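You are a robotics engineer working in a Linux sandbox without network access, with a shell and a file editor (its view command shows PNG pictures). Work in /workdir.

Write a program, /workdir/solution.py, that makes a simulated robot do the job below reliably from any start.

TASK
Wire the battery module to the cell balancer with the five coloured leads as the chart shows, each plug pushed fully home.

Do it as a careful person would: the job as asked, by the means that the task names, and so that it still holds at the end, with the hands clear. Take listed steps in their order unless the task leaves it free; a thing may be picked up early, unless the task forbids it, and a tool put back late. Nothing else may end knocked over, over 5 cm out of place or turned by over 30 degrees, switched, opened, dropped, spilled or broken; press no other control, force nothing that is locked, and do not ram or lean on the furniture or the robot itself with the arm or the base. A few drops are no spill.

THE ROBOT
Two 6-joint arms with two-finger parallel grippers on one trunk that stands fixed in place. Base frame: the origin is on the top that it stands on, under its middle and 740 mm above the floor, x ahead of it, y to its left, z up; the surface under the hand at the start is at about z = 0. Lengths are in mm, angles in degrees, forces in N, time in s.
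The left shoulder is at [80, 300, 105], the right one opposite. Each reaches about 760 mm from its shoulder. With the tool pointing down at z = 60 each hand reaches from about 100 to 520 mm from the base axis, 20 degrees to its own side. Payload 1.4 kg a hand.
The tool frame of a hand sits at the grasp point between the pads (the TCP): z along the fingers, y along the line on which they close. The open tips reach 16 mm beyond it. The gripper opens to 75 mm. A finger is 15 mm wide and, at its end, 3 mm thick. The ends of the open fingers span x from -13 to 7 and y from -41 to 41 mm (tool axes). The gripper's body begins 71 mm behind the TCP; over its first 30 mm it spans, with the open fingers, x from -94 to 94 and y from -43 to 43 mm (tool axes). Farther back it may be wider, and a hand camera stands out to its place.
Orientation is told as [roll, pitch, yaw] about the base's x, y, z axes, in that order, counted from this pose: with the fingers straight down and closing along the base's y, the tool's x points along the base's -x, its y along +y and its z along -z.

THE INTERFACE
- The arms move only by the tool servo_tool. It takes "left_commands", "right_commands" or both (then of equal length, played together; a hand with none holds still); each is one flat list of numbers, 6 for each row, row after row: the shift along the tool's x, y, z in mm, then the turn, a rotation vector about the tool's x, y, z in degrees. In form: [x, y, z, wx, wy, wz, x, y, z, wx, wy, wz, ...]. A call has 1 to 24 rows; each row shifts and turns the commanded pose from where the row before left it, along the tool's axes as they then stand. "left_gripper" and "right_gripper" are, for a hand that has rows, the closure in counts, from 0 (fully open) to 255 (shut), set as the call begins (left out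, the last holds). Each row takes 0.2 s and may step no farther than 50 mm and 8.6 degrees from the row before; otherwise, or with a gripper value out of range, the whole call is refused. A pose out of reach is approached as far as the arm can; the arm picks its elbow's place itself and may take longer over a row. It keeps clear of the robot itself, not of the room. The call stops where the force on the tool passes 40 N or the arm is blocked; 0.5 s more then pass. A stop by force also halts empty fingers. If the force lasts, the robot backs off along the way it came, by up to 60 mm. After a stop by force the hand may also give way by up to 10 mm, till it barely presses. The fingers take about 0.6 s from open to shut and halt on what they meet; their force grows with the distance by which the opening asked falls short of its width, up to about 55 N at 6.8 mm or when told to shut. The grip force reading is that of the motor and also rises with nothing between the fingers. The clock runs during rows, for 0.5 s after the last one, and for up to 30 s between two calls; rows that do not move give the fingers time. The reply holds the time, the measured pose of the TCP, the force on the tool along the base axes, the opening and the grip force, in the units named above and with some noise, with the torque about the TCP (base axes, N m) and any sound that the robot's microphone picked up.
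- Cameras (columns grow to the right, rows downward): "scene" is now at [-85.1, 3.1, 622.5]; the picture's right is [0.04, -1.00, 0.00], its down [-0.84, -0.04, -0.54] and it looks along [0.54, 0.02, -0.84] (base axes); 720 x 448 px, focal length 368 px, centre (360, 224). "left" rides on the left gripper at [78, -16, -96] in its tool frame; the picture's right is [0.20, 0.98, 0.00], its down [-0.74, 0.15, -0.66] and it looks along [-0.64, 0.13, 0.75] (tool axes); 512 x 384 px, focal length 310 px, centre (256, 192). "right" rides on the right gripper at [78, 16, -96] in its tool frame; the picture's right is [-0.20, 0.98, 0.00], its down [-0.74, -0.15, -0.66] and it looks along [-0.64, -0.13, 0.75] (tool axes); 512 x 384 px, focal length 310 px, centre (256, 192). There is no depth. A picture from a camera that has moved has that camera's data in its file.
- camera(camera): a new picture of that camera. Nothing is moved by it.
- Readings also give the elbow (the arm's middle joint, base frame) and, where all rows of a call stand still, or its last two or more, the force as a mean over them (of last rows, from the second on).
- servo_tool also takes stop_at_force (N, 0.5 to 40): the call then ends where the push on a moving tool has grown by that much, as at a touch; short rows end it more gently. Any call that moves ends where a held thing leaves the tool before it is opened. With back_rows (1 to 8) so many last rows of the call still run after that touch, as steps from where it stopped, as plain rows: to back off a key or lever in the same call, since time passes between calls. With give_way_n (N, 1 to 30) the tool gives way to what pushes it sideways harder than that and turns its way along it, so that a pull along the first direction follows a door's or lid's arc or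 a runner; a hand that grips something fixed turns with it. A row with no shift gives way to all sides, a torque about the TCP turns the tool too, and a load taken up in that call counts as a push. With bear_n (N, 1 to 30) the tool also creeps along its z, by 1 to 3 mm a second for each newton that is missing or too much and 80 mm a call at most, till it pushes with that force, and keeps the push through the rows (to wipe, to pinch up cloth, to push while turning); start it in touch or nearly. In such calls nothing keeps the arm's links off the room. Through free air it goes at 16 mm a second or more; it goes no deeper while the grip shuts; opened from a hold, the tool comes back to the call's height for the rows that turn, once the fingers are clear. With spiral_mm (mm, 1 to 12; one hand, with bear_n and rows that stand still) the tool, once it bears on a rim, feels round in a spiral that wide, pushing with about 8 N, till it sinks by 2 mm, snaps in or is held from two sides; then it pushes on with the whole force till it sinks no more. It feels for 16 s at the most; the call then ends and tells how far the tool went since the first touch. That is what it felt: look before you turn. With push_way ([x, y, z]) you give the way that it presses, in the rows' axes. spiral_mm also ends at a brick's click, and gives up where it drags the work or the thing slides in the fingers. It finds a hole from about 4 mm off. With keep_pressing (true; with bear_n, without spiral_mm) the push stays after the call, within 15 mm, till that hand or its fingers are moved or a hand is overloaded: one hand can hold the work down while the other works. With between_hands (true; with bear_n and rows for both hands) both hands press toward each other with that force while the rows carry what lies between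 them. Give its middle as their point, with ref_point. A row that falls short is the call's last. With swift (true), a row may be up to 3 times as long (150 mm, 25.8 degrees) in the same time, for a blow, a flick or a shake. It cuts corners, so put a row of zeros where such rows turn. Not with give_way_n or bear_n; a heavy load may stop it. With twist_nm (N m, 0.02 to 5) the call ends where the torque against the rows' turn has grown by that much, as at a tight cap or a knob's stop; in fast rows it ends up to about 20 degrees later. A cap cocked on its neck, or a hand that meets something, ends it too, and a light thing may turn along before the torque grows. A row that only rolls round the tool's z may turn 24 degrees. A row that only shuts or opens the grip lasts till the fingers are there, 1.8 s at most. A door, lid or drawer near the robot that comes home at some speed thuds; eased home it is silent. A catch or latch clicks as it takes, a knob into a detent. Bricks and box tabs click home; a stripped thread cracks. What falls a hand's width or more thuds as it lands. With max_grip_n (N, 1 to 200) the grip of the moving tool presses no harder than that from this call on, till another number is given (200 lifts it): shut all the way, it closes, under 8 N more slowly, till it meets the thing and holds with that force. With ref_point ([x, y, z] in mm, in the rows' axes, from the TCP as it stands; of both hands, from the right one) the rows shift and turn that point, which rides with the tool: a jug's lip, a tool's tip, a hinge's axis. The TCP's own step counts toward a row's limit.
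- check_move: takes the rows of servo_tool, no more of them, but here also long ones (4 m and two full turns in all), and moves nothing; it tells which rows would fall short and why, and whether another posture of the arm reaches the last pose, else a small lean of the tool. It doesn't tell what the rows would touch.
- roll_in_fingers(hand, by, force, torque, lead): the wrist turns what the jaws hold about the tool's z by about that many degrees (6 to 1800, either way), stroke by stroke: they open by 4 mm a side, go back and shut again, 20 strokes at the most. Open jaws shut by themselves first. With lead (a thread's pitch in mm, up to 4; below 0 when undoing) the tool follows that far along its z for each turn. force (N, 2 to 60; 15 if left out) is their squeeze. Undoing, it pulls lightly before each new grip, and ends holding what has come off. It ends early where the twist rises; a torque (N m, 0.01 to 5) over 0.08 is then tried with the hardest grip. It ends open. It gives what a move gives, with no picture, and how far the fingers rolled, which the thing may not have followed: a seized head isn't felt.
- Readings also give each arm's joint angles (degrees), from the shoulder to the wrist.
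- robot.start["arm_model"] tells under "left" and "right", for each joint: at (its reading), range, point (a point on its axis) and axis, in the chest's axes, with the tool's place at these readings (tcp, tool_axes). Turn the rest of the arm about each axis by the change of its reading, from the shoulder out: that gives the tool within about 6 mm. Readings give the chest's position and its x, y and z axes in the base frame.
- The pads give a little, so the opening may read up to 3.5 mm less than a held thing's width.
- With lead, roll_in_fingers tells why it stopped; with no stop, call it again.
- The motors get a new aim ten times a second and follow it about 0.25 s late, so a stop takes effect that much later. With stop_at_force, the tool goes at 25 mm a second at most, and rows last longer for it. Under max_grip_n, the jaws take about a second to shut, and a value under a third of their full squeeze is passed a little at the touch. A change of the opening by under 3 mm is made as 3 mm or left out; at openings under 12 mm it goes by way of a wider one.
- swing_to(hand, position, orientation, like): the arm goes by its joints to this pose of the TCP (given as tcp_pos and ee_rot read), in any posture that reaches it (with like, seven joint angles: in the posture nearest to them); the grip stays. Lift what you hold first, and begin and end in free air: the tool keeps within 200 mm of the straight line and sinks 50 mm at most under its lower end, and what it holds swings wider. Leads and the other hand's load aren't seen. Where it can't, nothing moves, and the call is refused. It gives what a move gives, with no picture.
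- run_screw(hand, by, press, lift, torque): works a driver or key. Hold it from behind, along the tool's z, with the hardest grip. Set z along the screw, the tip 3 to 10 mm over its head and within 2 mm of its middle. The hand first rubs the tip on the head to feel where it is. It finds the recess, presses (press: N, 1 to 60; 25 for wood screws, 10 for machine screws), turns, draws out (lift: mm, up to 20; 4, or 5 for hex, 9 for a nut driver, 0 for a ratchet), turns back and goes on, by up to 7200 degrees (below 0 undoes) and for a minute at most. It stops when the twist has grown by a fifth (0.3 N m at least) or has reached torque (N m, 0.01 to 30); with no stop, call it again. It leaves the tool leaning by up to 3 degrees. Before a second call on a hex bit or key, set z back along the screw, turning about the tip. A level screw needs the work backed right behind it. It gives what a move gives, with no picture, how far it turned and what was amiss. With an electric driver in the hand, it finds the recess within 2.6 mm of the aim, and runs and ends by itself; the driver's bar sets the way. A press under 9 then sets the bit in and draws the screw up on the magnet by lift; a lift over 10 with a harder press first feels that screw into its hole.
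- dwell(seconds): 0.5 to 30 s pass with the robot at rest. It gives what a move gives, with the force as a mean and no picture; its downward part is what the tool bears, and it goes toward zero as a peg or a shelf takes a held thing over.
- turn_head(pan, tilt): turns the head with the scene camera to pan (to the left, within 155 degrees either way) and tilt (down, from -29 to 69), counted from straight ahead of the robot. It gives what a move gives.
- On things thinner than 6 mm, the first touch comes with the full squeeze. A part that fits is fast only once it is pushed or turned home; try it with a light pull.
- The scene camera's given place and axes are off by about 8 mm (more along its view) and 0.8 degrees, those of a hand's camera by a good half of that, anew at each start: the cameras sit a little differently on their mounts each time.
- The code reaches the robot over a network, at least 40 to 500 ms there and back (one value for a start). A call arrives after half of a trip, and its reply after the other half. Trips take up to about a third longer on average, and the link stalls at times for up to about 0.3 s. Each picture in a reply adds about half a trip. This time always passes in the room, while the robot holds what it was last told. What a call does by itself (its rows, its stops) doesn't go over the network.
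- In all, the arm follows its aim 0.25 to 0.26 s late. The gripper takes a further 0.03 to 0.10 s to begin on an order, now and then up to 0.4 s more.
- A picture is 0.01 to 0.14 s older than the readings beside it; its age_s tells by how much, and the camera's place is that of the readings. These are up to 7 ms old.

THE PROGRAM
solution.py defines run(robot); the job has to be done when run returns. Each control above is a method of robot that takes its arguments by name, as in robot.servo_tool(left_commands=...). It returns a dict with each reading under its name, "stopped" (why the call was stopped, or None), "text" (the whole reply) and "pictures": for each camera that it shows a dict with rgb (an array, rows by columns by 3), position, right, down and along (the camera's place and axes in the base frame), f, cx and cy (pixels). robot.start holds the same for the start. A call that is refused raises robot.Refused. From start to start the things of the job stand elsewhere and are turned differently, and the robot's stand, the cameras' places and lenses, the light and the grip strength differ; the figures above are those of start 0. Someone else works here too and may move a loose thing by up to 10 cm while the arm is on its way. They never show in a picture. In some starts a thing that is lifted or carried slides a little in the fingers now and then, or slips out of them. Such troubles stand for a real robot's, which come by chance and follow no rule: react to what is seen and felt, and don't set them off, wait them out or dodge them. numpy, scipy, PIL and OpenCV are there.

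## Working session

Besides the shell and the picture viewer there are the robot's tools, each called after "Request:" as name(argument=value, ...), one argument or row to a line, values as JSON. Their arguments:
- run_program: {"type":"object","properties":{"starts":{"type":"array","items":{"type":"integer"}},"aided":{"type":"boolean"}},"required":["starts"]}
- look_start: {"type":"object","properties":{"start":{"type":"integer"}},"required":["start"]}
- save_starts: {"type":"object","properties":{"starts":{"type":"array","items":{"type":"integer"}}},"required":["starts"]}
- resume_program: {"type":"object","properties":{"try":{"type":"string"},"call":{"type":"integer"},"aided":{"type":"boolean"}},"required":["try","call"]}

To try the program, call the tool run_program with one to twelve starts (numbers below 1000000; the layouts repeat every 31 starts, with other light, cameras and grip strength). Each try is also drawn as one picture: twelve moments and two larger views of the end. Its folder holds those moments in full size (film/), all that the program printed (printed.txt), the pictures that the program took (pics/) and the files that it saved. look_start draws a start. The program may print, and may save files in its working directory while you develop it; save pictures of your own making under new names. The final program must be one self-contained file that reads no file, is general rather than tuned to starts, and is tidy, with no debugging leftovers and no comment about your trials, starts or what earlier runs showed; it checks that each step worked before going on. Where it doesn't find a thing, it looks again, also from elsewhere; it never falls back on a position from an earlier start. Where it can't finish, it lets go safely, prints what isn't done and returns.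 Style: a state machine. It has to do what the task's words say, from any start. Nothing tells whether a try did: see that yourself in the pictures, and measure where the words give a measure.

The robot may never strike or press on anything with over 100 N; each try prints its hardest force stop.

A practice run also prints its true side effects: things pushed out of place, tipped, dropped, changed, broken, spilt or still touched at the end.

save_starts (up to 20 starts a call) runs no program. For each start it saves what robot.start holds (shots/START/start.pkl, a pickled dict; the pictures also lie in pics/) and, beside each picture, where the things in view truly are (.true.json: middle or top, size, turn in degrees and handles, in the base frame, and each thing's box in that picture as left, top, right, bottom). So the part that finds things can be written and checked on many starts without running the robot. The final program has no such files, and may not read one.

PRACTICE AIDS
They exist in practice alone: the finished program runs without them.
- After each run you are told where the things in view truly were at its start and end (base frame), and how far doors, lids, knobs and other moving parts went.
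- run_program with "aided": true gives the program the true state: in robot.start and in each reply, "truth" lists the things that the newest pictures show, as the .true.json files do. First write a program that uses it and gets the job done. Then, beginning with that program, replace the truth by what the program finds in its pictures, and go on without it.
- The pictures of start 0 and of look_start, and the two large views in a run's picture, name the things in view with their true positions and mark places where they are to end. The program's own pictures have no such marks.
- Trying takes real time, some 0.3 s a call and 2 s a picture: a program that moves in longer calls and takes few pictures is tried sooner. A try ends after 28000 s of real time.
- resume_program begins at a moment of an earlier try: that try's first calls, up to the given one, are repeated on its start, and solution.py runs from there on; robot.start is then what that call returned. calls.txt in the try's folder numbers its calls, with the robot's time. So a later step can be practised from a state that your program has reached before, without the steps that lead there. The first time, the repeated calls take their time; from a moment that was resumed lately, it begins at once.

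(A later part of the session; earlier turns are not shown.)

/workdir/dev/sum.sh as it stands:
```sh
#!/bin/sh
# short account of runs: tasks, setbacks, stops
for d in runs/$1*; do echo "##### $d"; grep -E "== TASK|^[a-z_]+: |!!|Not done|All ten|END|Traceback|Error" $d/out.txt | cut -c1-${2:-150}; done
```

```bash
cd /workdir && sed -n 1,330p src/e_job.py
```

```text
# ---------------------------------------------------------------- job

PITCH, STEEP_PITCH = radians([45, 10])
PICK_WIDTH, RELEASE_WIDTH, DRAW_WIDTH, HELD_WIDTH = 23, 19, 32, 10.8
CARRY_HEIGHT, STANDOFF = 75, 16
PICK_LEANS, PUSH_LEANS = radians([0, 6, -6, 12, -12]), radians([0, 15, -15, 30, -30, 42, -42])
HELD = inv(grip_on_plug(PITCH)) @ pose(-1.7 * Z)
ENOUGH_FORCE = 32
# Poses from which to look at a lying plug: the tool's pitch in degrees, and how far back and up from the grip.
GLANCES = ((25, 25, 60), (25, 50, 70), (35, 30, 55), (25, 25, 100), (44, 35, 45), (25, 25, 130), (35, 0, 110))
# Places from which to look over the table: the hand, and the box and the distance to the left of its middle.
LOOKOUTS = (("right", "balancer", -170), ("left", "module", 170), ("right", "balancer", 40), ("left", "module", -40))
# Aims for the pin, aside and up from the middle of the hole.
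ENTRY_TRIALS = ((0, 0.3), (0, 0.3), (0, 2.2), (0, -1.6), (1.8, 1.2), (-1.8, -0.6), (-1.8, 1.2), (1.8, -0.6),
                (0, 4), (0, -3.5), (3.5, 0.3), (-3.5, 0.3))
# Forces with which to feel for the hole. A pin that is in sinks by GIVE between them; one on the rim reads DEPTH_ON_RIM.
PROBES, GIVE, DEPTH_ON_RIM = (4, 10), 3.5, 1
# Pushes along the socket, aside and up.
PUSHES = ((15, 0, 0), (20, 0, 0), (24, 0, 0), (27, 0, 0), (30, 0, 0), (32, 0, 0), (5, 0, 0), (31, 0, -3), (31, 3, 0), (31, -3, 0), (31, 0, 3))
MOST_FELT = 37.5
# A plug that stands out by less than the first gap is home, by less than the second it is past its snap.
HOME_GAP, SNAP_GAP = 0.7, 2.5

# A plug on the table, and the top view that shows it.
Loose = namedtuple("Loose", "colour place top")
# Plugging: take the plug that lies at `place` with this grip, and push it into a box with the hand leaning.
Plugging = namedtuple("Plugging", "cost colour place hand grip glance box lean")
# Pressing: take a new hold of a plug that sticks in its socket, and push it home.
Pressing = namedtuple("Pressing", "cost colour place hand box lean")
# Drawing: take hold of a lead at `place` and lay that part of it down at `goal`.
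Drawing = namedtuple("Drawing", "cost colour place hand grip goal")


def cheapest(tasks):
    return min(tasks, key=lambda task: task.cost, default=None)


class Planner:
    """Works out which plug to take next, with which hand and how."""

    def __init__(self, world, arms, rows):
        self.world, self.arms, self.rows = world, arms, rows
        self.stuck, self.failures, self.phantoms = [], [], []

    def open_boxes(self, colour):
        return [name for name in BOXES if self.rows[colour] not in self.world.seated[name]]

    def plugged_boxes(self, colour):
        return [name for name in BOXES if name not in self.open_boxes(colour)]

    def socket(self, colour, box):
        return self.world.socket(box, self.rows[colour])

    def failures_at(self, place):
        return [failed for failed in self.failures if distance(failed.place, place) < 20]

    def penalty(self, hand, place):
        return sum(400 + 400 * (failed.hand == hand) for failed in self.failures_at(place))

    def likeliest(self, colour, sightings):
        """The loose plugs of a colour, from left to right, among sightings from several pictures."""
        kept, phantoms = [], [place for name, place in self.phantoms if name == colour]
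        for sighting, top in sorted(sightings, key=lambda pair: -pair[0].merit):
            if all(distance(sighting.frame, place) > 22 for place in [plug.place for plug in kept] + phantoms):
                kept.append(Loose(colour, sighting.frame, top))
        leftward = self.world.box("balancer")[:3, 1]
        return sorted(kept[:len(self.open_boxes(colour))], key=lambda plug: -plug.place[:3, 3] @ leftward)

    # ---- the order of work

    def overhang(self, colour, boxes):
        """Points of a lead that hang over the table when it is plugged into one box or both."""
        knots = [apply(self.socket(colour, box), -np.outer(lengths, X)) for box, lengths in zip(boxes, ((37, 147), (147, 37)))]
        if len(boxes) == 1:
            return np.linspace(*knots[0], 15)
        share = np.linspace(0, 1, 40)[:, None]
        return sum(math.comb(3, k) * share ** k * (1 - share) ** (3 - k) * knot for k, knot in enumerate(np.vstack(knots)))

    def cover(self, colour, boxes, plug):
        """How much a plugged lead is in the way of taking a plug, from 0 to 1."""
        if not boxes:
            return 0
        offsets = self.overhang(colour, boxes)[:, None] - apply(plug, grid(range(-40, PIN + 1, 6), 0, 0))
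        return ramp(norm(offsets[..., :2], axis=-1).min(), 30, 10)

    def cover_now(self, colour, plug):
        return sum(self.cover(other, self.plugged_boxes(other), plug) for other in COLOURS if other != colour)

    def ordered(self, loose):
        """The loose plugs with the boxes they go to, first those that leave the fewest others under a hanging lead."""
        items = []
        for colour, plugs in loose.items():
            boxes = self.open_boxes(colour)
            if len(plugs) == 1:
                boxes.sort(key=lambda box: distance(self.socket(colour, box), plugs[0].place))
            items += zip(plugs, boxes)

        @functools.cache
        def cover(colour, boxes, number):
            plug = items[number][0]
            return (colour != plug.colour) * self.cover(colour, boxes, plug.place)

        @functools.cache
        def cost(number, left):
            plug, box = items[number]
            done = [(items[k][0].colour, items[k][1]) for k in range(len(items)) if k not in left]
            plugged = {colour: tuple(name for name in BOXES if (colour, name) in done or name in self.plugged_boxes(colour))
                       for colour in COLOURS}
            half_done = sum(len(boxes) == 1 for colour, boxes in plugged.items() if colour != plug.colour)
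            return (min(1, sum(cover(colour, boxes, number) for colour, boxes in plugged.items())) + 0.12 * half_done
                    + 1e-4 * len(left) * distance(plug.place, self.socket(plug.colour, box))
                    + min((cost(k, left - {number}) for k in left - {number}), default=0))

        everything = frozenset(range(len(items)))
        return [items[number] for number in sorted(everything, key=lambda number: cost(number, everything))]

    # ---- ways to do it

    def ways_to_push(self, arm, socket):
        """The leans in which a hand can plug this socket, each with its effort; a leaning wrist can push harder."""
        for lean in PUSH_LEANS:
            postures = [arm.reaches(shifted(socket @ pose(-back * X) @ rolled(lean) @ inv(HELD), rise * Z), RELEASE_WIDTH, 3)
                        for back, rise in ((0, 0), (PIN + STANDOFF, 0), (PIN + STANDOFF, CARRY_HEIGHT - SOCKET_HEIGHT))]
            if all(q is not None for q in postures):
                force = arm.strength(postures[0], socket[:3, 0], HELD[:3, 3])
                yield 15 * max(ENOUGH_FORCE - force, 0) + 40 * abs(lean), lean

    def easiest_pushes(self, colour):
        return {(hand, box): push for hand, box in itertools.product(HANDS, self.open_boxes(colour))
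                if (push := min(self.ways_to_push(self.arms[hand], self.socket(colour, box)), default=None))}

    @staticmethod
    def way_to_take(arm, plug):
        """A grip on a lying plug and a posture from which to look at it first, or None."""
        grips = (grip_on_plug(PITCH, lean, PICK_WIDTH) for lean in PICK_LEANS)
        grip = next((grip for grip in grips if arm.reaches(plug @ grip, PICK_WIDTH) is not None), None)
        for pitch, back, rise in GLANCES if grip is not None else ():
            glance = arm.reaches(shifted(plug @ pose(-back * X) @ grip_on_plug(radians(pitch)), rise * Z), PICK_WIDTH, 10)
            if glance is not None:
                return grip, glance
        return None

    def pluggings(self, plug, best_box, pushes):
        for hand, arm in self.arms.items():
            way = self.way_to_take(arm, plug.place)
            for box in [box for box in BOXES if way and (hand, box) in pushes]:
                socket, (effort, lean) = self.socket(plug.colour, box), pushes[hand, box]
                cost = effort + 500 * (box != best_box) - 0.05 * arm.side * (plug.place[1, 3] + socket[1, 3])
                yield Plugging(cost + self.penalty(hand, plug.place), plug.colour, plug.place, hand, *way, box, lean)

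    def task_for(self, plug, box, lead):
        """Plug it in; but if an end of its lead lies badly, draw that one clear first."""
        pushes = self.easiest_pushes(plug.colour)
        for end in lead:
            if len(self.failures_at(end.place)) >= 2 or not any(self.pluggings(end, box, pushes)):
                drawing = cheapest(self.drawings(end, pushes))
                if drawing and drawing.cost < 2000:
                    return drawing
        return cheapest(self.pluggings(plug, box, pushes))

    def pressing(self, colour, box):
        socket = self.socket(colour, box)
        tried = [(failed.hand, failed.lean) for failed in self.failures_at(socket) if isinstance(failed, Pressing)]
        return cheapest(Pressing(effort + 300 * tried.count((hand, lean)) + 60 * sum(hand == other for other, _ in tried),
                                 colour, socket, hand, box, lean)
                        for hand, arm in self.arms.items() for effort, lean in self.ways_to_push(arm, socket))

    def open_places(self, plug, hands):
        """Places before the boxes where a plug could be laid down and taken up again, the best first."""
        balancer = self.world.box("balancer")
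        anchors = [self.socket(plug.colour, box) for box in self.plugged_boxes(plug.colour)]
        aside = apply(inv(balancer), plug.place[:3, 3])[1]
        places = [balancer @ upright(-back, np.clip(aside, -190, 400) + shift, heading, PLUG_RADIUS)
                  for back in (50, 90, 130, 165) for shift in range(-160, 161, 40) for heading in radians([0, 30, -30])]

        def cost(place):
            turned = norm(turn_of(place[:3, :3].T @ plug.place[:3, :3]))
            clutter = plug.top.clutter(apply(place, grid(range(-60, 20, 5), range(-20, 21, 5), 0)))
            return distance(place, plug.place) + 60 * turned + 500 * clutter + 300 * self.cover_now(plug.colour, place)

        for place in sorted(places, key=cost):
            slack = all(distance(anchor @ pose(-BARREL * X), place @ pose(-BARREL * X)) < LEAD_SPAN - 50 for anchor in anchors)
            if slack and distance(place, plug.place) > 45 and any(self.way_to_take(self.arms[hand], place) for hand in hands):
                yield place

    def drawings(self, plug, pushes):
        """Ways to move a plug to an open place, by its barrel or by its cable, with the fingers nearly upright."""
        holds = [plug.place] + [frame @ pose(-GRIP_PLACE * X) for frame in plug.top.trace(plug.colour, plug.place)[1::2]]
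        grips = [upright(GRIP_PLACE, 0, flip) @ pose(-GRIP_PLACE * X) @ grip_on_plug(pitch)
                 for pitch in (STEEP_PITCH, 3 * STEEP_PITCH) for flip in (0, np.pi)]
        places = list(itertools.islice(self.open_places(plug, {hand for hand, _ in pushes}), 3))
        for (hand, arm), (number, hold), grip in itertools.product(self.arms.items(), enumerate(holds), grips):
            q = arm.reaches(hold @ grip, DRAW_WIDTH, 12)
            for rank, place in enumerate(places if q is not None else []):
                goal = place @ inv(plug.place) @ hold
                end = arm.reaches(goal @ grip, DRAW_WIDTH, 12)
                if end is not None and np.abs(end - q).max() < radians(170):
                    crowd = plug.top.clutter(apply(hold, grid(GRIP_PLACE + np.arange(-12, 13, 4), (-18, -14, -10, 10, 14, 18), 0)))
                    cost = 25 * number + 40 * rank + 600 * crowd + 300 * self.cover_now(plug.colour, hold) + 30 * norm(end - q)
                    yield Drawing(cost + self.penalty(hand, hold) - 0.2 * arm.side * hold[1, 3], plug.colour, hold, hand, grip, goal)
                    break


class Job:
    """The state machine. Each state does one step, checks it, and returns the next state."""
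    MOST_SETBACKS = 30

    def __init__(self, robot):
        self.robot, self.world = robot, World(robot)
        self.arms = {hand: Arm(self.world, hand) for hand in HANDS}
        self.planner, self.task, self.top, self.trouble, self.setbacks = None, None, None, None, 0

    def run(self):
        state = self.clear_view
        while state:
            try:
                state = state()
            except (Setback, self.robot.Refused) as trouble:
                print(f"{state.__name__}: {trouble}")
                self.trouble, self.setbacks = trouble, self.setbacks + 1
                state = self.recover if self.setbacks < self.MOST_SETBACKS + 4 else self.give_up
        self.report()

    @property
    def arm(self):
        return self.arms[self.task.hand]

    def socket(self):
        return self.planner.socket(self.task.colour, self.task.box)

    def report(self):
        missing = [(colour, name) for colour in COLOURS for name in (self.planner.open_boxes(colour) if self.planner else BOXES)]
        missing += self.planner.stuck if self.planner else []
        print("Not done: " + ", ".join(f"{colour} lead to the {name}" for colour, name in missing) if missing else "All ten plugs are home.")

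    def turn_head(self, pan, tilt):
        self.world.readings = self.robot.turn_head(pan=pan, tilt=tilt)

    def look(self, hand):
        """A picture from a hand, and the boxes that should be in it but are not."""
        view = self.world.hand_view(hand)
        return view, [name for name in BOXES if self.world.fit_box(view, name) is False]

    def go_and_look(self, hand, target):
        """Look from a pose; None if the hand can't get there."""
        arm = self.arms[hand]
        q = arm.reaches(target, PICK_WIDTH, 12)
        path = None if q is None else arm.route(q, PICK_WIDTH)
        if path is None:
            return None
        arm.follow(path, closure_for(PICK_WIDTH))
        view, _ = self.look(hand)
        return view

    def park(self, hand):
        arm = self.arms[hand]
        if np.abs(arm.joints() - arm.parked()).max() > radians(5):
            arm.travel(arm.parked())

    # ---- getting ready

    def clear_view(self):
        for hand, arm in self.arms.items():
            x, y, _ = arm.tool()[:3, 3]
            raised = arm.solve(pose((x - 60, y, 165), tool_attitude(radians(25))))
            arm.follow(arm.path([raised, arm.parked()]))
            self.world.fit_fingers(hand)
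        return self.study_bench

    def study_bench(self):
        for pan, tilt in ((0, 38), (-15, 34), (15, 42), (0, 28)):
            self.turn_head(pan, tilt)
            view = self.world.scene_view()
            if all([self.world.find_box(view, name) for name in ("balancer", "module")]):
                rows = read_chart(view, self.world.box("balancer"))
                if rows:
                    self.planner = Planner(self.world, self.arms, rows)
                    self.turn_head(0, 57)
                    return self.calibrate_hands
        print("The boxes or the chart could not be made out.")
        return None

    def calibrate_hands(self):
        for hand, name in zip(HANDS, BOXES):
            any(self.go_and_look(hand, self.world.box(name) @ pose((-back, 0, 100), tool_attitude(radians(35)))) for back in (110, 70))
            self.park(hand)
        return self.survey

    # ---- choosing the next plug

    def views_of_table(self):
        """Top views of the table: from the head, then from the hands, then from the head turned aside."""
        world = self.world
        view = world.scene_view()
        world.fit_box(view, "balancer")
        if not world.find_box(view, "module"):
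            raise Setback("the module isn't in sight")
        self.top = TopView(view, world.boxes(), (60, -560), (700, 560))
        yield self.top
        for hand, name, aside in LOOKOUTS:
            spot = world.box(name) @ pose((-40, aside, 0))
            view = self.go_and_look(hand, spot @ pose((-120, 0, 170), tool_attitude(0)))
            if view:
                top = TopView(view, world.boxes(), spot[:2, 3] - 200, spot[:2, 3] + 200)
                self.park(hand)
                yield top
        for pan in (35, -35):
            self.turn_head(pan, 57)
            view = world.scene_view()
            self.turn_head(0, 57)
            yield TopView(view, world.boxes(), (0, -700), (750, 700))

    def tasks(self):
        """Things to do, the best first: with leads of which all loose ends are seen, and after every view with the others too."""
        planner = self.planner
        sightings = {colour: [] for colour in COLOURS if planner.open_boxes(colour)}
        for top in self.views_of_table():
            yield from (planner.pressing(colour, box) for colour, box in planner.stuck)
            for colour in sightings:
                sightings[colour] += [(sighting, top) for sighting in top.plugs(colour)]
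            loose = {colour: planner.likeliest(colour, seen) for colour, seen in sightings.items()}
            order = planner.ordered(loose)
            for plug, box in order:
                lead = loose[plug.colour]
                if len(lead) == len(planner.open_boxes(plug.colour)):
                    yield planner.task_for(plug, box, lead)
        yield from (planner.task_for(plug, box, loose[plug.colour]) for plug, box in order)

    def survey(self):
        planner, self.task = self.planner, None
```

```bash
cd /workdir && sed -n 330,610p src/e_job.py
```

```text
        planner, self.task = self.planner, None
        if self.setbacks >= self.MOST_SETBACKS:
            return self.give_up
        if not planner.stuck and not any(map(planner.open_boxes, COLOURS)):
            return self.inspect
        self.task = next(filter(None, self.tasks()), None)
        if not self.task:
            planner.phantoms.clear()
            raise Setback("no plug can be taken")
        return {Plugging: self.approach, Pressing: self.regrip, Drawing: self.draw_clear}[type(self.task)]

    def draw_clear(self):
        arm, task = self.arm, self.task
        start, end = task.place @ task.grip, task.goal @ task.grip
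        arm.travel(arm.near(shifted(start, 45 * Z), arm.solve(start)), DRAW_WIDTH)
        arm.run_up(shifted(start, 20 * Z), -Z, FINGER_TIP)
        for rise in (8, -5):
            arm.creep(FINGER_TIP, shifted(start, rise * Z))
        arm.grip(SHUT)
        for q in arm.line(arm.near(shifted(start, 18 * Z)), arm.solve(shifted(end, 18 * Z)))[::2]:
            arm.follow([q], free=False)
            if distance(arm.tool(), arm.tool(q)) > 18:
                raise Setback("the lead is caught")
        arm.move(shifted(end, 2 * Z), free=False)
        self.planner.failures.append(task)
        return self.withdraw

    # ---- taking it

    def approach(self):
        arm, world, task = self.arm, self.world, self.task
        arm.travel(task.glance, PICK_WIDTH)
        view, missed = self.look(arm.hand)
        if missed and not self.planner.failures_at(task.place):
            raise Setback(f"the {missed[0]} isn't where it was seen")
        top = TopView(view, world.boxes(), task.place[:2, 3] - 110, task.place[:2, 3] + 110)
        near = [sighting.frame for sighting in top.plugs(task.colour)
                if np.all(np.abs(apply(inv(task.place), sighting.frame[:3, 3])) < (32, 20, 1)) and sighting.frame[:3, 0] @ task.place[:3, 0] > 0.8]
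        if not near:
            self.planner.phantoms.append((task.colour, task.place))
            raise Setback("the plug isn't where it was seen")
        world.expect_plug(task.colour, near[0], World.LYING)
        if not world.fit_loose_plug(view):
            raise Setback("the plug's outline isn't clear")
        return self.grasp

    def grasp(self):
        arm, world = self.arm, self.world

        def at_plug(rise):
            plug = world.plug()
            return shifted(upright(*plug[:2, 3], heading_of(plug), PLUG_RADIUS) @ self.task.grip, rise * Z)

        arm.run_up(at_plug(26), -Z, FINGER_TIP)
        view = world.hand_view(arm.hand)
        world.insist(lambda least_hits: world.fit_loose_plug(view, least_hits), "plug", World.NUDGED)
        for rise in (14, 3, -4):
            arm.creep(FINGER_TIP, at_plug(rise))
        self.close_on_plug()
        return self.carry

    def close_on_plug(self):
        along = (inv(self.arm.tool() @ HELD) @ self.world.plug())[0, 3]
        self.arm.grip(SHUT)
        self.check_hold()
        self.world.expect_plug(self.task.colour, HELD @ pose(along * X), World.HELD, self.arm.hand)

    def check_hold(self):
        if abs(self.arm.width() - HELD_WIDTH) > 1.2:
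            raise Setback("the fingers don't have the barrel")

    def carry(self):
        arm, world = self.arm, self.world
        plug, low = arm.tool() @ world.plug(), shifted(arm.tool(), 6 * Z)
        lengths = (42, 30, 20) if self.planner.cover_now(self.task.colour, plug) else ()
        backs = (shifted(low, -length * plug[:3, 0]) for length in lengths)
        back = next((back for back in backs if arm.reaches(back, HELD_WIDTH, 4) is not None), shifted(low, 15 * Z - 12 * plug[:3, 0]))
        arm.move(back, arm.raised(back, CARRY_HEIGHT - (back @ world.plug())[2, 3]))
        arm.travel(arm.solve(self.tool_at(-STANDOFF - 4, 0, CARRY_HEIGHT - SOCKET_HEIGHT)))
        self.look_at_socket()
        return self.enter

    # ---- plugging it in

    def tool_at(self, depth, aside=0.0, up=0.0):
        """The tool's pose with the pin's tip this deep in the socket."""
        return self.socket() @ pose((depth - PIN, aside, up)) @ rolled(self.task.lean) @ inv(self.world.plug())

    def pin(self):
        """The pin's tip in the tool frame."""
        return apply(self.world.plug(), PIN * X)

    def tip(self):
        """The pin's tip in the socket's frame."""
        return apply(inv(self.socket()) @ self.arm.tool(), self.pin())

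    def push(self, depth, force, aside=0.0, up=0.0):
        return self.arm.push(self.tool_at(depth, aside, up), self.socket()[:3, :3] @ force, self.world.plug()[:3, 3])

    def look_at_socket(self):
        world, box = self.world, self.task.box
        self.check_hold()
        view = world.hand_view(self.arm.hand)
        if not world.insist(lambda least_hits: world.fit_box(view, box, least_hits), box, World.BOX_SHOVED):
            raise Setback("the socket isn't where it was seen")
        slip = inv(HELD) @ world.plug()
        if abs(slip[0, 3]) > 8 or abs(slip[2, 0]) > 0.2:
            raise Setback("the plug has slipped in the fingers")

    def enter(self):
        arm = self.arm
        arm.heard_snap = False
        for aim in ENTRY_TRIALS:
            arm.run_up(self.tool_at(-STANDOFF, *aim), self.socket()[:3, 0], self.pin())
            for depth in (-9, -4):
                self.look_at_socket()
                arm.creep(self.pin(), self.tool_at(depth, *aim))
            arm.creep(self.pin(), self.tool_at(0, *aim), self.tool_at(8, *aim))
            if self.feel_hole(aim):
                return self.push_home
        raise Setback("the pin didn't find the hole")

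    def feel_hole(self, aim):
        """Whether the pin is in: it sinks further as the push grows, or it won't come out. If not, it has been drawn back."""
        arm, depths = self.arm, []
        for force in PROBES:
            self.push(8 + force / 2, (force, 0, 0), *aim)
            depths.append(self.tip()[0])
            if depths[0] < DEPTH_ON_RIM:
                break
        if arm.heard_snap or (depths[-1] - depths[0] > GIVE and depths[-1] > 9):
            return True
        arm.move(self.tool_at(min(depths[0], 3) - 11, *np.clip(self.tip()[1:], -2.5, 2.5)), free=False)
        if self.tip()[0] > depths[0] - 2:
            return True
        self.world.plug_base = self.world.plug_base @ pose(0.7 * np.clip(DEPTH_ON_RIM - depths[0], -5, 5) * X)
        return False

    def push_home(self):
        """Push harder step by step until the plug snaps in, and then once more."""
        most = np.inf
        for force, aside, up in PUSHES:
            force, snapped = min(force, most), self.arm.heard_snap
            if not self.push(min(PIN + 3, self.tip()[0] + 5), (force, aside, up)):
                if self.tip()[0] < 5:
                    raise Setback("the push was stopped, and the pin has come out")
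                break
            if snapped:
                break
            most = force + MOST_FELT - self.arm.felt()
        return self.let_go

    def let_go(self):
        arm, world, task = self.arm, self.world, self.task
        world.holder = None
        world.seated[task.box].add(self.planner.rows[task.colour])
        if not arm.heard_snap:
            print(f"The {task.colour} plug hasn't snapped into the {task.box} yet.")
            self.planner.stuck.append((task.colour, task.box))
            self.setbacks += 1
        if task.box == "module":
            world.belief.loosen("module", (1.5, 1, 0.012))
        for _ in range(2):
            arm.relax()
        arm.grip(closure_for(RELEASE_WIDTH))
        inward, _, up = (self.socket() @ rolled(task.lean))[:3, :3].T
        off = shifted(arm.tool(), 20 * up - 6 * inward)
        arm.move(off, arm.raised(shifted(off, -20 * inward), 45))
        self.park(arm.hand)
        return self.survey

    def regrip(self):
        """Take a new hold of a plug that isn't home."""
        arm, world, task = self.arm, self.world, self.task

        def at_plug(rise, plug):
            return plug @ rolled(task.lean) @ pose(rise * Z) @ inv(HELD)

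        arm.travel(arm.solve(at_plug(35, self.socket() @ pose(-25 * X))), PICK_WIDTH)
        view, _ = self.look(arm.hand)
        gap = world.plug_gap(view, task.colour, self.socket())
        if gap is None and self.planner.failures_at(task.place):
            self.unseat(task.colour, task.box)
        if gap is None:
            raise Setback("the plug can't be made out in its socket")
        plug = self.socket() @ pose(-gap * X)
        arm.run_up(at_plug(20, plug), -(plug @ rolled(task.lean))[:3, 2], FINGER_TIP)
        for rise in (9, 0):
            arm.creep(FINGER_TIP, at_plug(rise, plug))
        self.close_on_plug()
        self.unseat(task.colour, task.box)
        self.planner.failures.append(task)
        arm.heard_snap = gap < SNAP_GAP
        self.push(PIN - gap + 4, (22 if arm.heard_snap else 10, 0, 0))
        return self.push_home

    def unseat(self, colour, box):
        self.world.seated[box].discard(self.planner.rows[colour])
        self.planner.stuck = [other for other in self.planner.stuck if other != (colour, box)]

    def gaps_in(self, box):
        """For each colour, how far its plug stands out of a box in the pictures that show it; nothing if no hand can look."""
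        world, gaps = self.world, []
        for arm in sorted(self.arms.values(), key=lambda arm: -arm.side * world.box(box)[1, 3]):
            for aside in (35, -35, 0) if len(gaps) < 2 else ():
                view = self.go_and_look(arm.hand, world.box(box) @ pose((-45, aside, 135), tool_attitude(STEEP_PITCH)))
                if view:
                    gaps.append([world.plug_gap(view, colour, self.planner.socket(colour, box)) for colour in COLOURS])
            self.park(arm.hand)
        return {colour: [gap for gap in seen if gap is not None] for colour, seen in zip(COLOURS, zip(*gaps))}

    def inspect(self):
        """Look at every plug once more, since work on one lead may have pulled at another."""
        planner = self.planner
        for box in BOXES:
            for colour, gaps in self.gaps_in(box).items():
                pressings = len(planner.failures_at(planner.socket(colour, box)))
                if (np.median(gaps) if gaps else SNAP_GAP) > min(HOME_GAP * (1 + pressings), SNAP_GAP + 0.1):
                    print(f"The {colour} plug doesn't look home in the {box}.")
                    planner.stuck.append((colour, box))
        self.setbacks += bool(planner.stuck)
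        return self.survey if planner.stuck else None

    # ---- getting out of trouble

    def recover(self):
        if not self.task:
            for hand in HANDS:
                self.arms[hand].relax()
                self.park(hand)
            return self.survey if self.planner else self.study_bench
        self.planner.failures.append(self.task)
        self.arm.relax()
        if self.world.holder and self.arm.width() > 3:
            depth, *offset = self.tip()
            return self.let_go if depth > 5 and norm(offset) < 5 else self.set_down
        self.world.holder = None
        return self.withdraw

    def set_down(self):
        """Lay the plug on an open place or, if the hand is caught, back where it was."""
        arm, task = self.arm, self.task
        places = [] if isinstance(self.trouble, HeldBack) else self.planner.open_places(Loose(task.colour, task.place, self.top), [arm.hand])
        place = next(iter(places), task.place)
        spot = upright(*place[:2, 3], heading_of(place), PLUG_RADIUS) @ (self.planner.way_to_take(arm, place) or [grip_on_plug(PITCH)])[0]
        with contextlib.suppress(Setback):
            if self.tip()[0] > -10:
                arm.move(shifted(arm.tool(), -15 * self.socket()[:3, 0]), free=False)
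            arm.move(arm.raised(arm.tool(), max(CARRY_HEIGHT - arm.tool()[2, 3], 0)), free=False)
            arm.travel(arm.solve(shifted(spot, 50 * Z)))
        below = shifted(arm.tool(), (spot[2, 3] + 1 - arm.tool()[2, 3]) * Z)
        self.world.holder = None
        if arm.reaches(below, PICK_WIDTH, 0) is not None:
            arm.move(below, free=False)
        return self.withdraw

    def withdraw(self):
        arm = self.arm
        arm.grip(closure_for(PICK_WIDTH))
        if arm.tool()[2, 3] < 90:
            arm.move(arm.raised(arm.tool(), 95 - arm.tool()[2, 3]))
        self.park(arm.hand)
        return self.survey

    def give_up(self):
        self.world.holder = None
        for hand, arm in self.arms.items():
            with contextlib.suppress(Setback, self.robot.Refused):
                arm.grip(closure_for(PICK_WIDTH))
                self.park(hand)


def run(robot):
    Job(robot).run()
```

```bash
cd /workdir && cat dev/state.py dev/ed.py dev/hook.py dev/build.sh && cat dev/touch.py && ls dev runs
```

```text
# load(run, call): present code's World/Planner in the state that the run's own program had just before that call
import sys,pickle,os,glob,importlib.util; sys.path.insert(0,'.'); os.environ['OUTF']='tmp/replay.txt'
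import numpy as np, cv2, prog
from prog import *
np.set_printoptions(suppress=True,precision=1,linewidth=200)
def brief(F): return f"({F[0,3]:.0f} {F[1,3]:.0f} h{np.degrees(heading_of(F)):.0f})"
def dec(r): return dict(r,pictures={c:dict(p,rgb=cv2.imdecode(p['rgb'],1)) for c,p in r['pictures'].items()})
LOGS={}
def log(run):
    if run not in LOGS: LOGS[run]=pickle.load(open(f'runs/{run}/log.pkl','rb'))
    return LOGS[run]
def states(run):
    f=f'tmp/state_{run}.pkl'; L=log(run)
    if not os.path.exists(f):
        spec=importlib.util.spec_from_file_location('S',f'runs/{run}/solution.py'); S=importlib.util.module_from_spec(spec); spec.loader.exec_module(S); out={}
        class End(BaseException): pass
        class Play:
            class Refused(Exception): pass
            def __init__(s): s.start=dec(L[0][2]); s.i=0
            def __getattr__(s,name):
                def g(**k):
                    s.i+=1
                    if s.i>=len(L) or L[s.i][0]!=name: raise End
                    if name=='camera':
                        w=S.JOB.world; out[s.i]=pickle.dumps((w.belief.slots,w.belief.mean,w.belief.cov,w.seated,w.last_seen_from,{k:v for k,v in w.readings.items() if k!='pictures'},w.plug_colour,w.plug_base,w.holder))
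                    return dec(L[s.i][2])
                return g
        try: S.run(Play())
        except End: pass
        pickle.dump(out,open(f,'wb'))
    return pickle.load(open(f,'rb'))
def load(run,call):
    L=log(run)
    class R:
        start=dec(L[0][2])
        def camera(s,camera): return dec(L[call][2])
    j=Job(R()); w=j.world
    w.belief.slots,w.belief.mean,w.belief.cov,w.seated,w.last_seen_from,w.readings,w.plug_colour,w.plug_base,w.holder=pickle.loads(states(run)[call])
    j.planner=Planner(w,j.arms,dict(black=0,white=1,yellow=2,blue=3,red=4))
    return j
def scene_calls(run): return [i for i,(n,k,r) in enumerate(log(run)) if n=='camera' and k['camera']=='scene']
def truth(run,call,colour): return [(t['centre'],t['yaw']+90) for t in log(run)[call][2].get('truth',[]) if t['name']==colour+' banana plug']
def sub(p,*pairs):
    s=open(p).read()
    for a,b in pairs:
        assert a in s,(p,a); s=s.replace(a,b)
    open(p,'w').write(s)
def between(p,a,b,new):
    s=open(p).read(); i=s.index(a); j=s.index(b,i); open(p,'w').write(s[:i]+new+s[j:])
A,B,C,D,J=('src/'+n+'.py' for n in ('a_geometry','b_sight','c_world','d_motion','e_job'))


# ================= dev hook =================
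import builtins, pickle, time, traceback, os
np.set_printoptions(suppress=True, linewidth=200, precision=1)
OUT = open(os.environ.get('OUTF', 'out.txt'), 'w')
def print(*a): builtins.print(*a, file=OUT, flush=True)
class Rec:
    def __init__(s, robot):
        s.r, s.start, s.Refused, s.log, s.truth = robot, robot.start, robot.Refused, [('start', {}, robot.start)], robot.start.get('truth')
        s.module, s.old = None, []
        if 'RESUME' in globals():
            def dec(r): return dict(r, pictures={c: dict(p, rgb=cv2.imdecode(p['rgb'], 1)) for c, p in r['pictures'].items()})
            s.old = [(n, k, dec(r)) for n, k, r in pickle.load(open(f'/workdir/runs/{RESUME[0]}/log.pkl', 'rb'))[:RESUME[1] + 1]]
            s.start = s.old[0][2]; s.log = [s.old[0]]; s.truth = s.start.get('truth')
    def __getattr__(s, name):
        def call(**k):
            i = len(s.log); assert i >= len(s.old) or s.old[i][0] == name, f'diverged at {i}'
            r = s.old[i][2] if i < len(s.old) else getattr(s.r, name)(**k); s.log.append((name, k, r)); s.truth = r.get('truth') or s.truth
            for t in s.truth or []:
                if 'module' in t['name']:
                    m = (*t['centre'][:2], t['yaw'])
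                    if s.module and m != s.module: print('      !! module moved', s.module, m) if norm(np.subtract(m, s.module)) > 2.5 else None
                    s.module = m
            if r.get('stopped'): print('      !! stop', r['stopped'][:110])
            if 'out of reach' in r['text']: print('      !!', [l for l in r['text'].splitlines() if 'out of reach' in l][0][40:200])
            if r.get('heard'): print('      heard', r['heard'])
            return r
        return call
    def save(s):
        out = []
        for n, k, r in s.log:
            r = dict(r); r['pictures'] = {c: dict(p, rgb=cv2.imencode('.png', np.asarray(p['rgb']))[1]) for c, p in (r.get('pictures') or {}).items()}
            out.append((n, k, r))
        pickle.dump(out, open('log.pkl', 'wb')); pickle.dump(REC, open('rec.pkl', 'wb'))
JOB = None; REC = []; STATE = ['']; BAL = []
def brief(F): return f"({F[0,3]:.0f} {F[1,3]:.0f} {F[2,3]:.0f} h{np.degrees(heading_of(F)):.0f})"
def true_box(name):
    if name == 'module':
        m = JOB.robot.module
        return m and upright(m[0], m[1], radians(m[2] + 90)) @ pose(-67.5 * X)
    if not BAL:
        b = JOB.world.belief['balancer']
        BAL.append(upright(min((419.5, 369.5), key=lambda v: abs(v - b[0])), round((b[1] + 38) / 50) * 50 - 38, 0) if abs(b[2]) < .2 else JOB.world.box('balancer'))
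    return BAL[0]
def true_plug(colour, near):
    T = [t for t in (JOB.robot.truth or []) if t['name'] == colour + ' banana plug']
    if not T: return None
    t = min(T, key=lambda t: norm(np.array(t['centre']) - near[:3, 3]))
    return upright(*t['centre'][:2], radians(t['yaw'] + 90), t['centre'][2]) @ pose(rotation=turn(radians(90 - t['tilt']) * Y)) @ pose((9.5, 0, 0))
def note(kind, **more):
    j = JOB; w = j.world
    if not isinstance(j.task, (Plugging, Pressing)): return ''
    F = j.arm.tool() @ w.plug() if w.holder else w.plug()
    S = j.socket(); bel = inv(S) @ F; G = true_plug(j.task.colour, F); B = true_box(j.task.box) if G is not None else None
    tru = None if B is None else inv(B @ socket_in_box(j.planner.rows[j.task.colour])) @ G
    REC.append(dict(kind=kind, state=STATE[0], call=len(j.robot.log) - 1, hand=j.task.hand, colour=j.task.colour, box=j.task.box, lean=j.task.lean, q=j.arm.joints(), aim=j.arm.aim.copy(),
                    way=j.arm.way.copy(), off=w.belief[j.task.hand + ' joints'].copy(), plug=w.plug(), bel=bel, tru=tru, held=bool(w.holder), **more))
    tip = apply(bel, PIN * X)
    if tru is None: return f"tip {tip}"
    if not w.holder: return f"err {(inv(tru) @ bel)[:3, 3]} {np.degrees(heading_of(inv(tru) @ bel)):.1f}"
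    return f"tip {tip} true {apply(tru, PIN * X)} p{np.degrees(-tru[2, 0]):.0f} h{np.degrees(heading_of(tru)):.0f}"
def wrap(cls, name, after):
    f = getattr(cls, name)
    def g(s, *a, **k):
        r = f(s, *a, **k); after(s, r, *a, **k); return r
    g.__name__ = name; setattr(cls, name, g)
def state(name):
    f = getattr(Job, name)
    def g(s):
        print(f"[{len(s.robot.log)-1}] t={s.world.readings['time']} {name}"); STATE[0] = name
        r = f(s)
        if name == 'survey' and s.task:
            t = s.task; print('  == TASK', type(t).__name__[:5], t.colour, f'cover {s.planner.cover_now(t.colour, t.place):.1f}', brief(t.place), t.hand, *((t.box, 'lean', round(np.degrees(t.lean))) if not isinstance(t, Drawing) else ('DRAW to', brief(t.goal))), 'cost', round(t.cost))
        if name in ('approach', 'grasp', 'carry', 'push_home'): print('    ', note(name), 'w', s.arm.width(), s.world.belief['plug'][:3], np.degrees(s.world.belief['plug'][4:]))
        if name == 'calibrate_hands': true_box('balancer'); print('    ', *[brief(b) for b in s.world.boxes().values()], *[np.degrees(s.world.belief[h + ' joints']) for h in HANDS], *[s.world.belief[h + ' eye'][:3] for h in HANDS])
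        return r
    g.__name__ = name; setattr(Job, name, g)
for n in 'clear_view study_bench calibrate_hands survey approach grasp carry enter push_home let_go recover set_down inspect draw_clear withdraw regrip give_up'.split():
    if hasattr(Job, n): state(n)
FITS = []
_fit = Fit.run
def fit_run(s, least):
    F0 = inv(s.view.camera()) @ s.frame(); r = _fit(s, least); d = inv(F0) @ inv(s.view.camera()) @ s.frame()
    what = [n for n, sl in s.belief.slots.items() if sl[0] in s.slots and n not in s.view.blocks] or ['fingers']
    print(f"      fit[{len(JOB.robot.log)-1}] {what[0]} n={len(s.outline.points)} hits={s.hits:.2f} {'ok' if r else 'REJ'} d={d[:3,3]} {np.degrees(turn_of(d[:3,:3]))}")
    if os.environ.get('FITS'): FITS.append((len(JOB.robot.log) - 1, what[0], s.view.project(s.outline.points, s.frame()), r, s.view))
    return r
Fit.run = fit_run
MOVES = []
def after_follow(s, r, path, closure=None, free=True):
    e = s.tool()[:3, 3] - s.tool(path[-1])[:3, 3]
    print(f"      move n={len(path)} at {s.tool()[:3,3]} err {e}", note('move', goal=path[-1], free=free) if STATE[0] == 'enter' else '')
wrap(Arm, 'follow', after_follow)
wrap(Job, 'push', lambda s, r, d, f, *a: print(f"      push {f} {note('push', force=f)} F {s.world.readings[s.task.hand+'_contact_force']} bend {np.degrees(s.arm.aim-s.arm.joints())[3:5]}"))
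wrap(Job, 'look_at_socket', lambda s, r: print('      looked', note('look')))
wrap(Arm, 'creep', lambda s, r, p, *T: print('      creep err', apply(s.tool(), p) - apply(T[-1], p), note('creep') if STATE[0] == 'enter' else ''))
wrap(World, 'fit_loose_plug', lambda s, r, v, *a: print('      lying', note('lying')))
wrap(Job, 'feel_hole', lambda s, r, a: print('    feel', a, r, note('feel', result=r)))
wrap(Job, 'gaps_in', lambda s, r, b: print('gaps:', b, ' '.join(f'{c[:3]}{np.array(g)}' for c, g in r.items())))
wrap(TopView, 'plugs', lambda s, r, c: print('      plugs', c, ' '.join(f"{x.merit:.2f}{brief(x.frame)}" for x in r)))
def run(robot):
    global JOB
    rec = Rec(robot); JOB = Job(rec); t0 = time.process_time()
    if 'LIMIT' in globals(): LIMIT(JOB)
    try: JOB.run()
    except Exception: print(traceback.format_exc())
    finally:
        print('END t', JOB.world.readings['time'], 'cpu', round(time.process_time() - t0), 'setbacks', JOB.setbacks)
        builtins.print('seated', sum(map(len, JOB.world.seated.values())), 'setbacks', JOB.setbacks)
        if not os.environ.get('OUTF'): rec.save()
#!/bin/sh
cd /workdir; cat src/*.py > prog.py
if [ "$1" = final ]; then cp prog.py solution.py; else cat prog.py dev/hook.py > solution.py; echo "def LIMIT(j): j.MOST_SETBACKS = ${1:-8}" >> solution.py; fi
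# touch.py RUN call... : where the balancer's edges lie in the tool frame (tool placed by the true plug where known)
import sys,pickle,glob; sys.path.insert(0,'.')
from prog import *
np.set_printoptions(suppress=True,precision=0,linewidth=220)
d=glob.glob(f'runs/{sys.argv[1]}*')[0]; L=pickle.load(open(d+'/log.pkl','rb')); R=pickle.load(open(d+'/rec.pkl','rb'))
ROW=dict(black=0,white=1,yellow=2,blue=3,red=4)
mod=[t for t in L[0][2]['truth'] if 'module' in t['name']][0]; M=upright(*mod['centre'][:2],radians(mod['yaw']+90))@pose(-67.5*X)
Bp=pickle.load(open('tmp/boxes.pkl','rb'))[int(d.split('start')[1])%31][1]; Bl=upright(min((419.5,369.5),key=lambda v:abs(v-Bp[0,3])),round((Bp[1,3]+38)/50)*50-38,0)
for c in map(int,sys.argv[2:]):
    r=[r for r in R if r['call']==c][-1]; S=(M if r['box']=='module' else Bl)@socket_in_box(ROW[r['colour']])
    bel=r['bel'].copy(); bel[:3,3]+=apply(r['tru'],PIN*X)-apply(bel,PIN*X) if r['tru'][0,0]>0 else 0
    tool=S@bel@inv(r['plug']); b=BOXES['balancer']
    E=np.vstack([grid(0,np.linspace(-b.width/2,b.width/2,200),b.top),grid(0,(b.width/2,-b.width/2),np.linspace(0,b.top,100)),grid(np.linspace(0,100,100),b.width/2,b.top)])
    P=apply(inv(tool)@Bl,E); H=hand_points(r['hand'],11); g=box_gap(b,Bl,apply(tool,H))
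    print(c,r['hand'],r['box'],round(np.degrees(r['lean'])),'depth',apply(r['tru'],PIN*X)[0].round(),'gap',g.min().round(1),'at',H[g.argmin()],'corner',apply(inv(tool)@Bl,(0,b.width/2,b.top)), 'top edge',[P[i] for i in [np.argmin(np.abs(P[:200,1]-y)) for y in (-43,0,43)]])
dev:
arch.py
ba.py
back.py
build.sh
calib1.py
calib2.py
col.py
d3.py
dims.py
e1.py
e2.py
e3.py
e4.py
e5.py
e6.py
e7.py
e8.py
ed.py
evalfit.py
evalheld.py
fake.py
fing.py
fing2.py
force.py
hook.py
hull.py
jl.py
joint.py
kin.py
layouts.py
lib0.py
mkres.sh
noise.py
order.py
pic.py
pics.py
plan.py
plot.py
probe.py
probe_an.py
prof.py
prof2.py
pushes.py
quiet.py
reach.py
rect.py
replay.py
res17.py
seg.sh
snap.py
state.py
stats.py
stiff.py
sum.sh
t_chart.py
t_chart2.py
t_layer.py
t_plug.py
t_scene.py
touch.py
tq.py
track.py

runs:
003_start0
004_start0
004_start4
005_start0
006_start0
007_start0
008_start0
009_start0
010_start0
011_start0
011_start1
011_start3
011_start5
012_start0
013_start0
013_start3
013_start6
013_start8
014_start0
014_start3
014_start6
015_start0
015_start3
016_start12
016_start2
016_start6
016_start9
017_start2
```

```bash
cd /workdir && sh dev/sum.sh 016 150 | head -120
```

```text
##### runs/016_start12
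  == TASK Plugg black cover 0.0 (362 112 6 h-7) left module lean 30 cost 8
  == TASK Plugg red cover 0.0 (352 -4 6 h7) left module lean -15 cost 10
  == TASK Press red cover 0.0 (458 9 40 h6) left module lean -15 cost 10
  == TASK Plugg black cover 0.0 (357 39 6 h-23) left balancer lean 0 cost 1
  == TASK Plugg white cover 0.0 (320 -185 6 h-30) right balancer lean -30 cost 7
  == TASK Press white cover 0.0 (417 -101 40 h0) left balancer lean 0 cost 0
  == TASK Plugg white cover 0.0 (363 -125 6 h-38) right module lean 0 cost -1
grasp: the fingers don't have the barrel
  == TASK Plugg white cover 0.0 (359 -167 6 h-68) right module lean 0 cost -3
carry: a pose is out of reach
  == TASK Plugg white cover 0.0 (316 -220 6 h-75) left module lean 30 cost 26
  == TASK Plugg blue cover 0.0 (409 -311 6 h38) right balancer lean -42 cost 5
  == TASK Plugg blue cover 0.0 (364 -248 6 h-7) right module lean -30 cost 11
  == TASK Plugg yellow cover 0.0 (410 276 6 h0) left module lean 15 cost -7
  == TASK Plugg yellow cover 0.0 (398 196 6 h45) left balancer lean 0 cost -3
survey: no plug can be taken
survey: no plug can be taken
survey: no plug can be taken
survey: no plug can be taken
survey: no plug can be taken
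survey: no plug can be taken
Not done: red lead to the balancer
END t 637.6 cpu 39 setbacks 10
##### runs/016_start2
  == TASK Plugg black cover 0.0 (390 86 6 h0) left module lean 15 cost 2
  == TASK Plugg red cover 0.0 (334 -34 6 h15) left module lean -15 cost 14
  == TASK Press red cover 0.0 (465 -44 40 h5) left module lean -15 cost 10
  == TASK Plugg black cover 0.0 (384 14 6 h-7) left balancer lean 0 cost 5
  == TASK Plugg white cover 0.0 (349 -225 6 h-23) right balancer lean -42 cost 11
  == TASK Press white cover 0.0 (421 -148 40 h-0) left balancer lean 0 cost 0
  == TASK Plugg white cover 0.0 (370 -157 6 h-30) right module lean -15 cost 5
enter: the pin didn't find the hole
  == TASK Drawi white cover 0.0 (294 -206 6 h-165) right DRAW to (256 -166 6 h-30) cost 85
  == TASK Plugg white cover 0.0 (242 -162 6 h-98) left module lean 0 cost 15
carry: the hand is held back
  == TASK Plugg white cover 0.0 (293 -137 6 h-23) right module lean -15 cost 6
  == TASK Plugg red cover 1.9 (359 -123 6 h-23) right balancer lean -42 cost 26
  == TASK Plugg yellow cover 0.0 (406 263 6 h-30) left module lean 0 cost -14
  == TASK Plugg yellow cover 0.0 (377 199 6 h68) right balancer lean -42 cost 30
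      !! stop stopped in row 2 (right hand): the force on the tool passed its limit at 41 N (the readings are from after the
  == TASK Press yellow cover 0.0 (419 -182 40 h-0) left balancer lean -15 cost 10
  == TASK Plugg blue cover 0.0 (432 -373 6 h-30) right balancer lean -42 cost 0
      !! stop stopped in row 2 (right hand): the force on the tool passed its limit at 41 N (the readings are from after the
  == TASK Press blue cover 0.0 (420 -216 40 h-0) left balancer lean -15 cost 10
survey: no plug can be taken
survey: no plug can be taken
survey: no plug can be taken
survey: no plug can be taken
Not done: blue lead to the module
END t 853.0 cpu 44 setbacks 10
##### runs/016_start6
  == TASK Plugg black cover 0.0 (328 132 6 h-15) right module lean 0 cost 14
  == TASK Plugg red cover 0.0 (308 26 6 h7) left module lean 0 cost 1
  == TASK Press red cover 0.0 (418 12 40 h-2) right module lean 0 cost 0
  == TASK Plugg black cover 0.0 (309 63 6 h-23) left balancer lean 0 cost 1
approach: the plug's outline isn't clear
  == TASK Plugg black cover 0.0 (311 63 6 h-23) right balancer lean -15 cost 412
  == TASK Plugg white cover 0.0 (350 -190 6 h0) right balancer lean -30 cost 6
  == TASK Press white cover 0.0 (423 -108 40 h-1) left balancer lean 0 cost 0
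  == TASK Drawi blue cover 0.0 (366 -229 6 h-11) right DRAW to (258 -208 6 h-20) cost 128
  == TASK Plugg blue cover 0.0 (373 -309 6 h-23) right balancer lean -42 cost 5
      !! stop stopped in row 2 (right hand): the force on the tool passed its limit at 40 N (the readings are from after the
  == TASK Press blue cover 0.0 (422 -177 40 h-1) left balancer lean 0 cost 0
  == TASK Plugg yellow cover 0.0 (443 335 6 h23) left module lean 30 cost 0
  == TASK Plugg red cover 1.5 (335 -49 6 h68) right balancer lean -42 cost 16
  == TASK Plugg white cover 0.8 (363 -97 6 h53) right module lean 0 cost 1
  == TASK Plugg blue cover 0.0 (252 -156 6 h82) right module lean 0 cost -6
survey: no plug can be taken
survey: no plug can be taken
survey: no plug can be taken
survey: no plug can be taken
survey: no plug can be taken
survey: no plug can be taken
Not done: yellow lead to the balancer
END t 661.3 cpu 56 setbacks 10
##### runs/016_start9
  == TASK Plugg black cover 0.0 (312 212 6 h0) left module lean 42 cost 7
  == TASK Plugg black cover 0.0 (308 131 6 h-30) left balancer lean 0 cost -8
  == TASK Press black cover 0.0 (413 27 40 h0) left balancer lean 0 cost 0
  == TASK Plugg red cover 0.0 (392 140 6 h-15) left module lean 0 cost 11
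      !! stop stopped in row 2 (left hand): the force on the tool passed its limit at 40 N (the readings are from after the 
  == TASK Plugg white cover 0.0 (363 -69 6 h38) right balancer lean 0 cost -4
  == TASK Press white cover 0.0 (412 -7 40 h0) left balancer lean 0 cost 0
  == TASK Plugg white cover 0.0 (325 -15 6 h23) right module lean 15 cost 20
approach: the plug's outline isn't clear
  == TASK Plugg white cover 0.0 (323 -15 6 h23) left module lean 30 cost 424
approach: the plug isn't where it was seen
  == TASK Plugg blue cover 0.0 (286 -50 6 h-15) right module lean 0 cost 4
  == TASK Plugg blue cover 0.0 (238 -124 6 h-98) left balancer lean 0 cost 10
  == TASK Plugg red cover 0.2 (394 68 6 h7) left balancer lean 0 cost 2
carry: the hand is held back
  == TASK Plugg red cover 0.5 (390 62 6 h7) right balancer lean -30 cost 419
carry: the hand is held back
  == TASK Drawi red cover 2.0 (355 45 6 h11) right DRAW to (213 120 6 h18) cost 812
draw_clear: the lead is caught
  == TASK Plugg yellow cover 0.0 (350 373 6 h-30) left module lean 30 cost -6
enter: the pin didn't find the hole
  == TASK Plugg yellow cover 0.0 (365 325 6 h-23) left module lean 30 cost -3
      !! stop stopped in row 2 (left hand): the force on the tool passed its limit at 40 N (the readings are from after the 
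      !! stop stopped in row 2 (left hand): the force on the tool passed its limit at 40 N (the readings are from after the 
push_home: the push was stopped, and the pin has come out
  == TASK Plugg yellow cover 0.0 (370 412 6 h-15) left module lean 30 cost -8
      !! stop stopped in row 2 (left hand): the force on the tool passed its limit at 40 N (the readings are from after the 
Not done: red lead to the balancer, white lead to the module, yellow lead to the balancer, yellow lead to the module
END t 1002.9 cpu 41 setbacks 10
```

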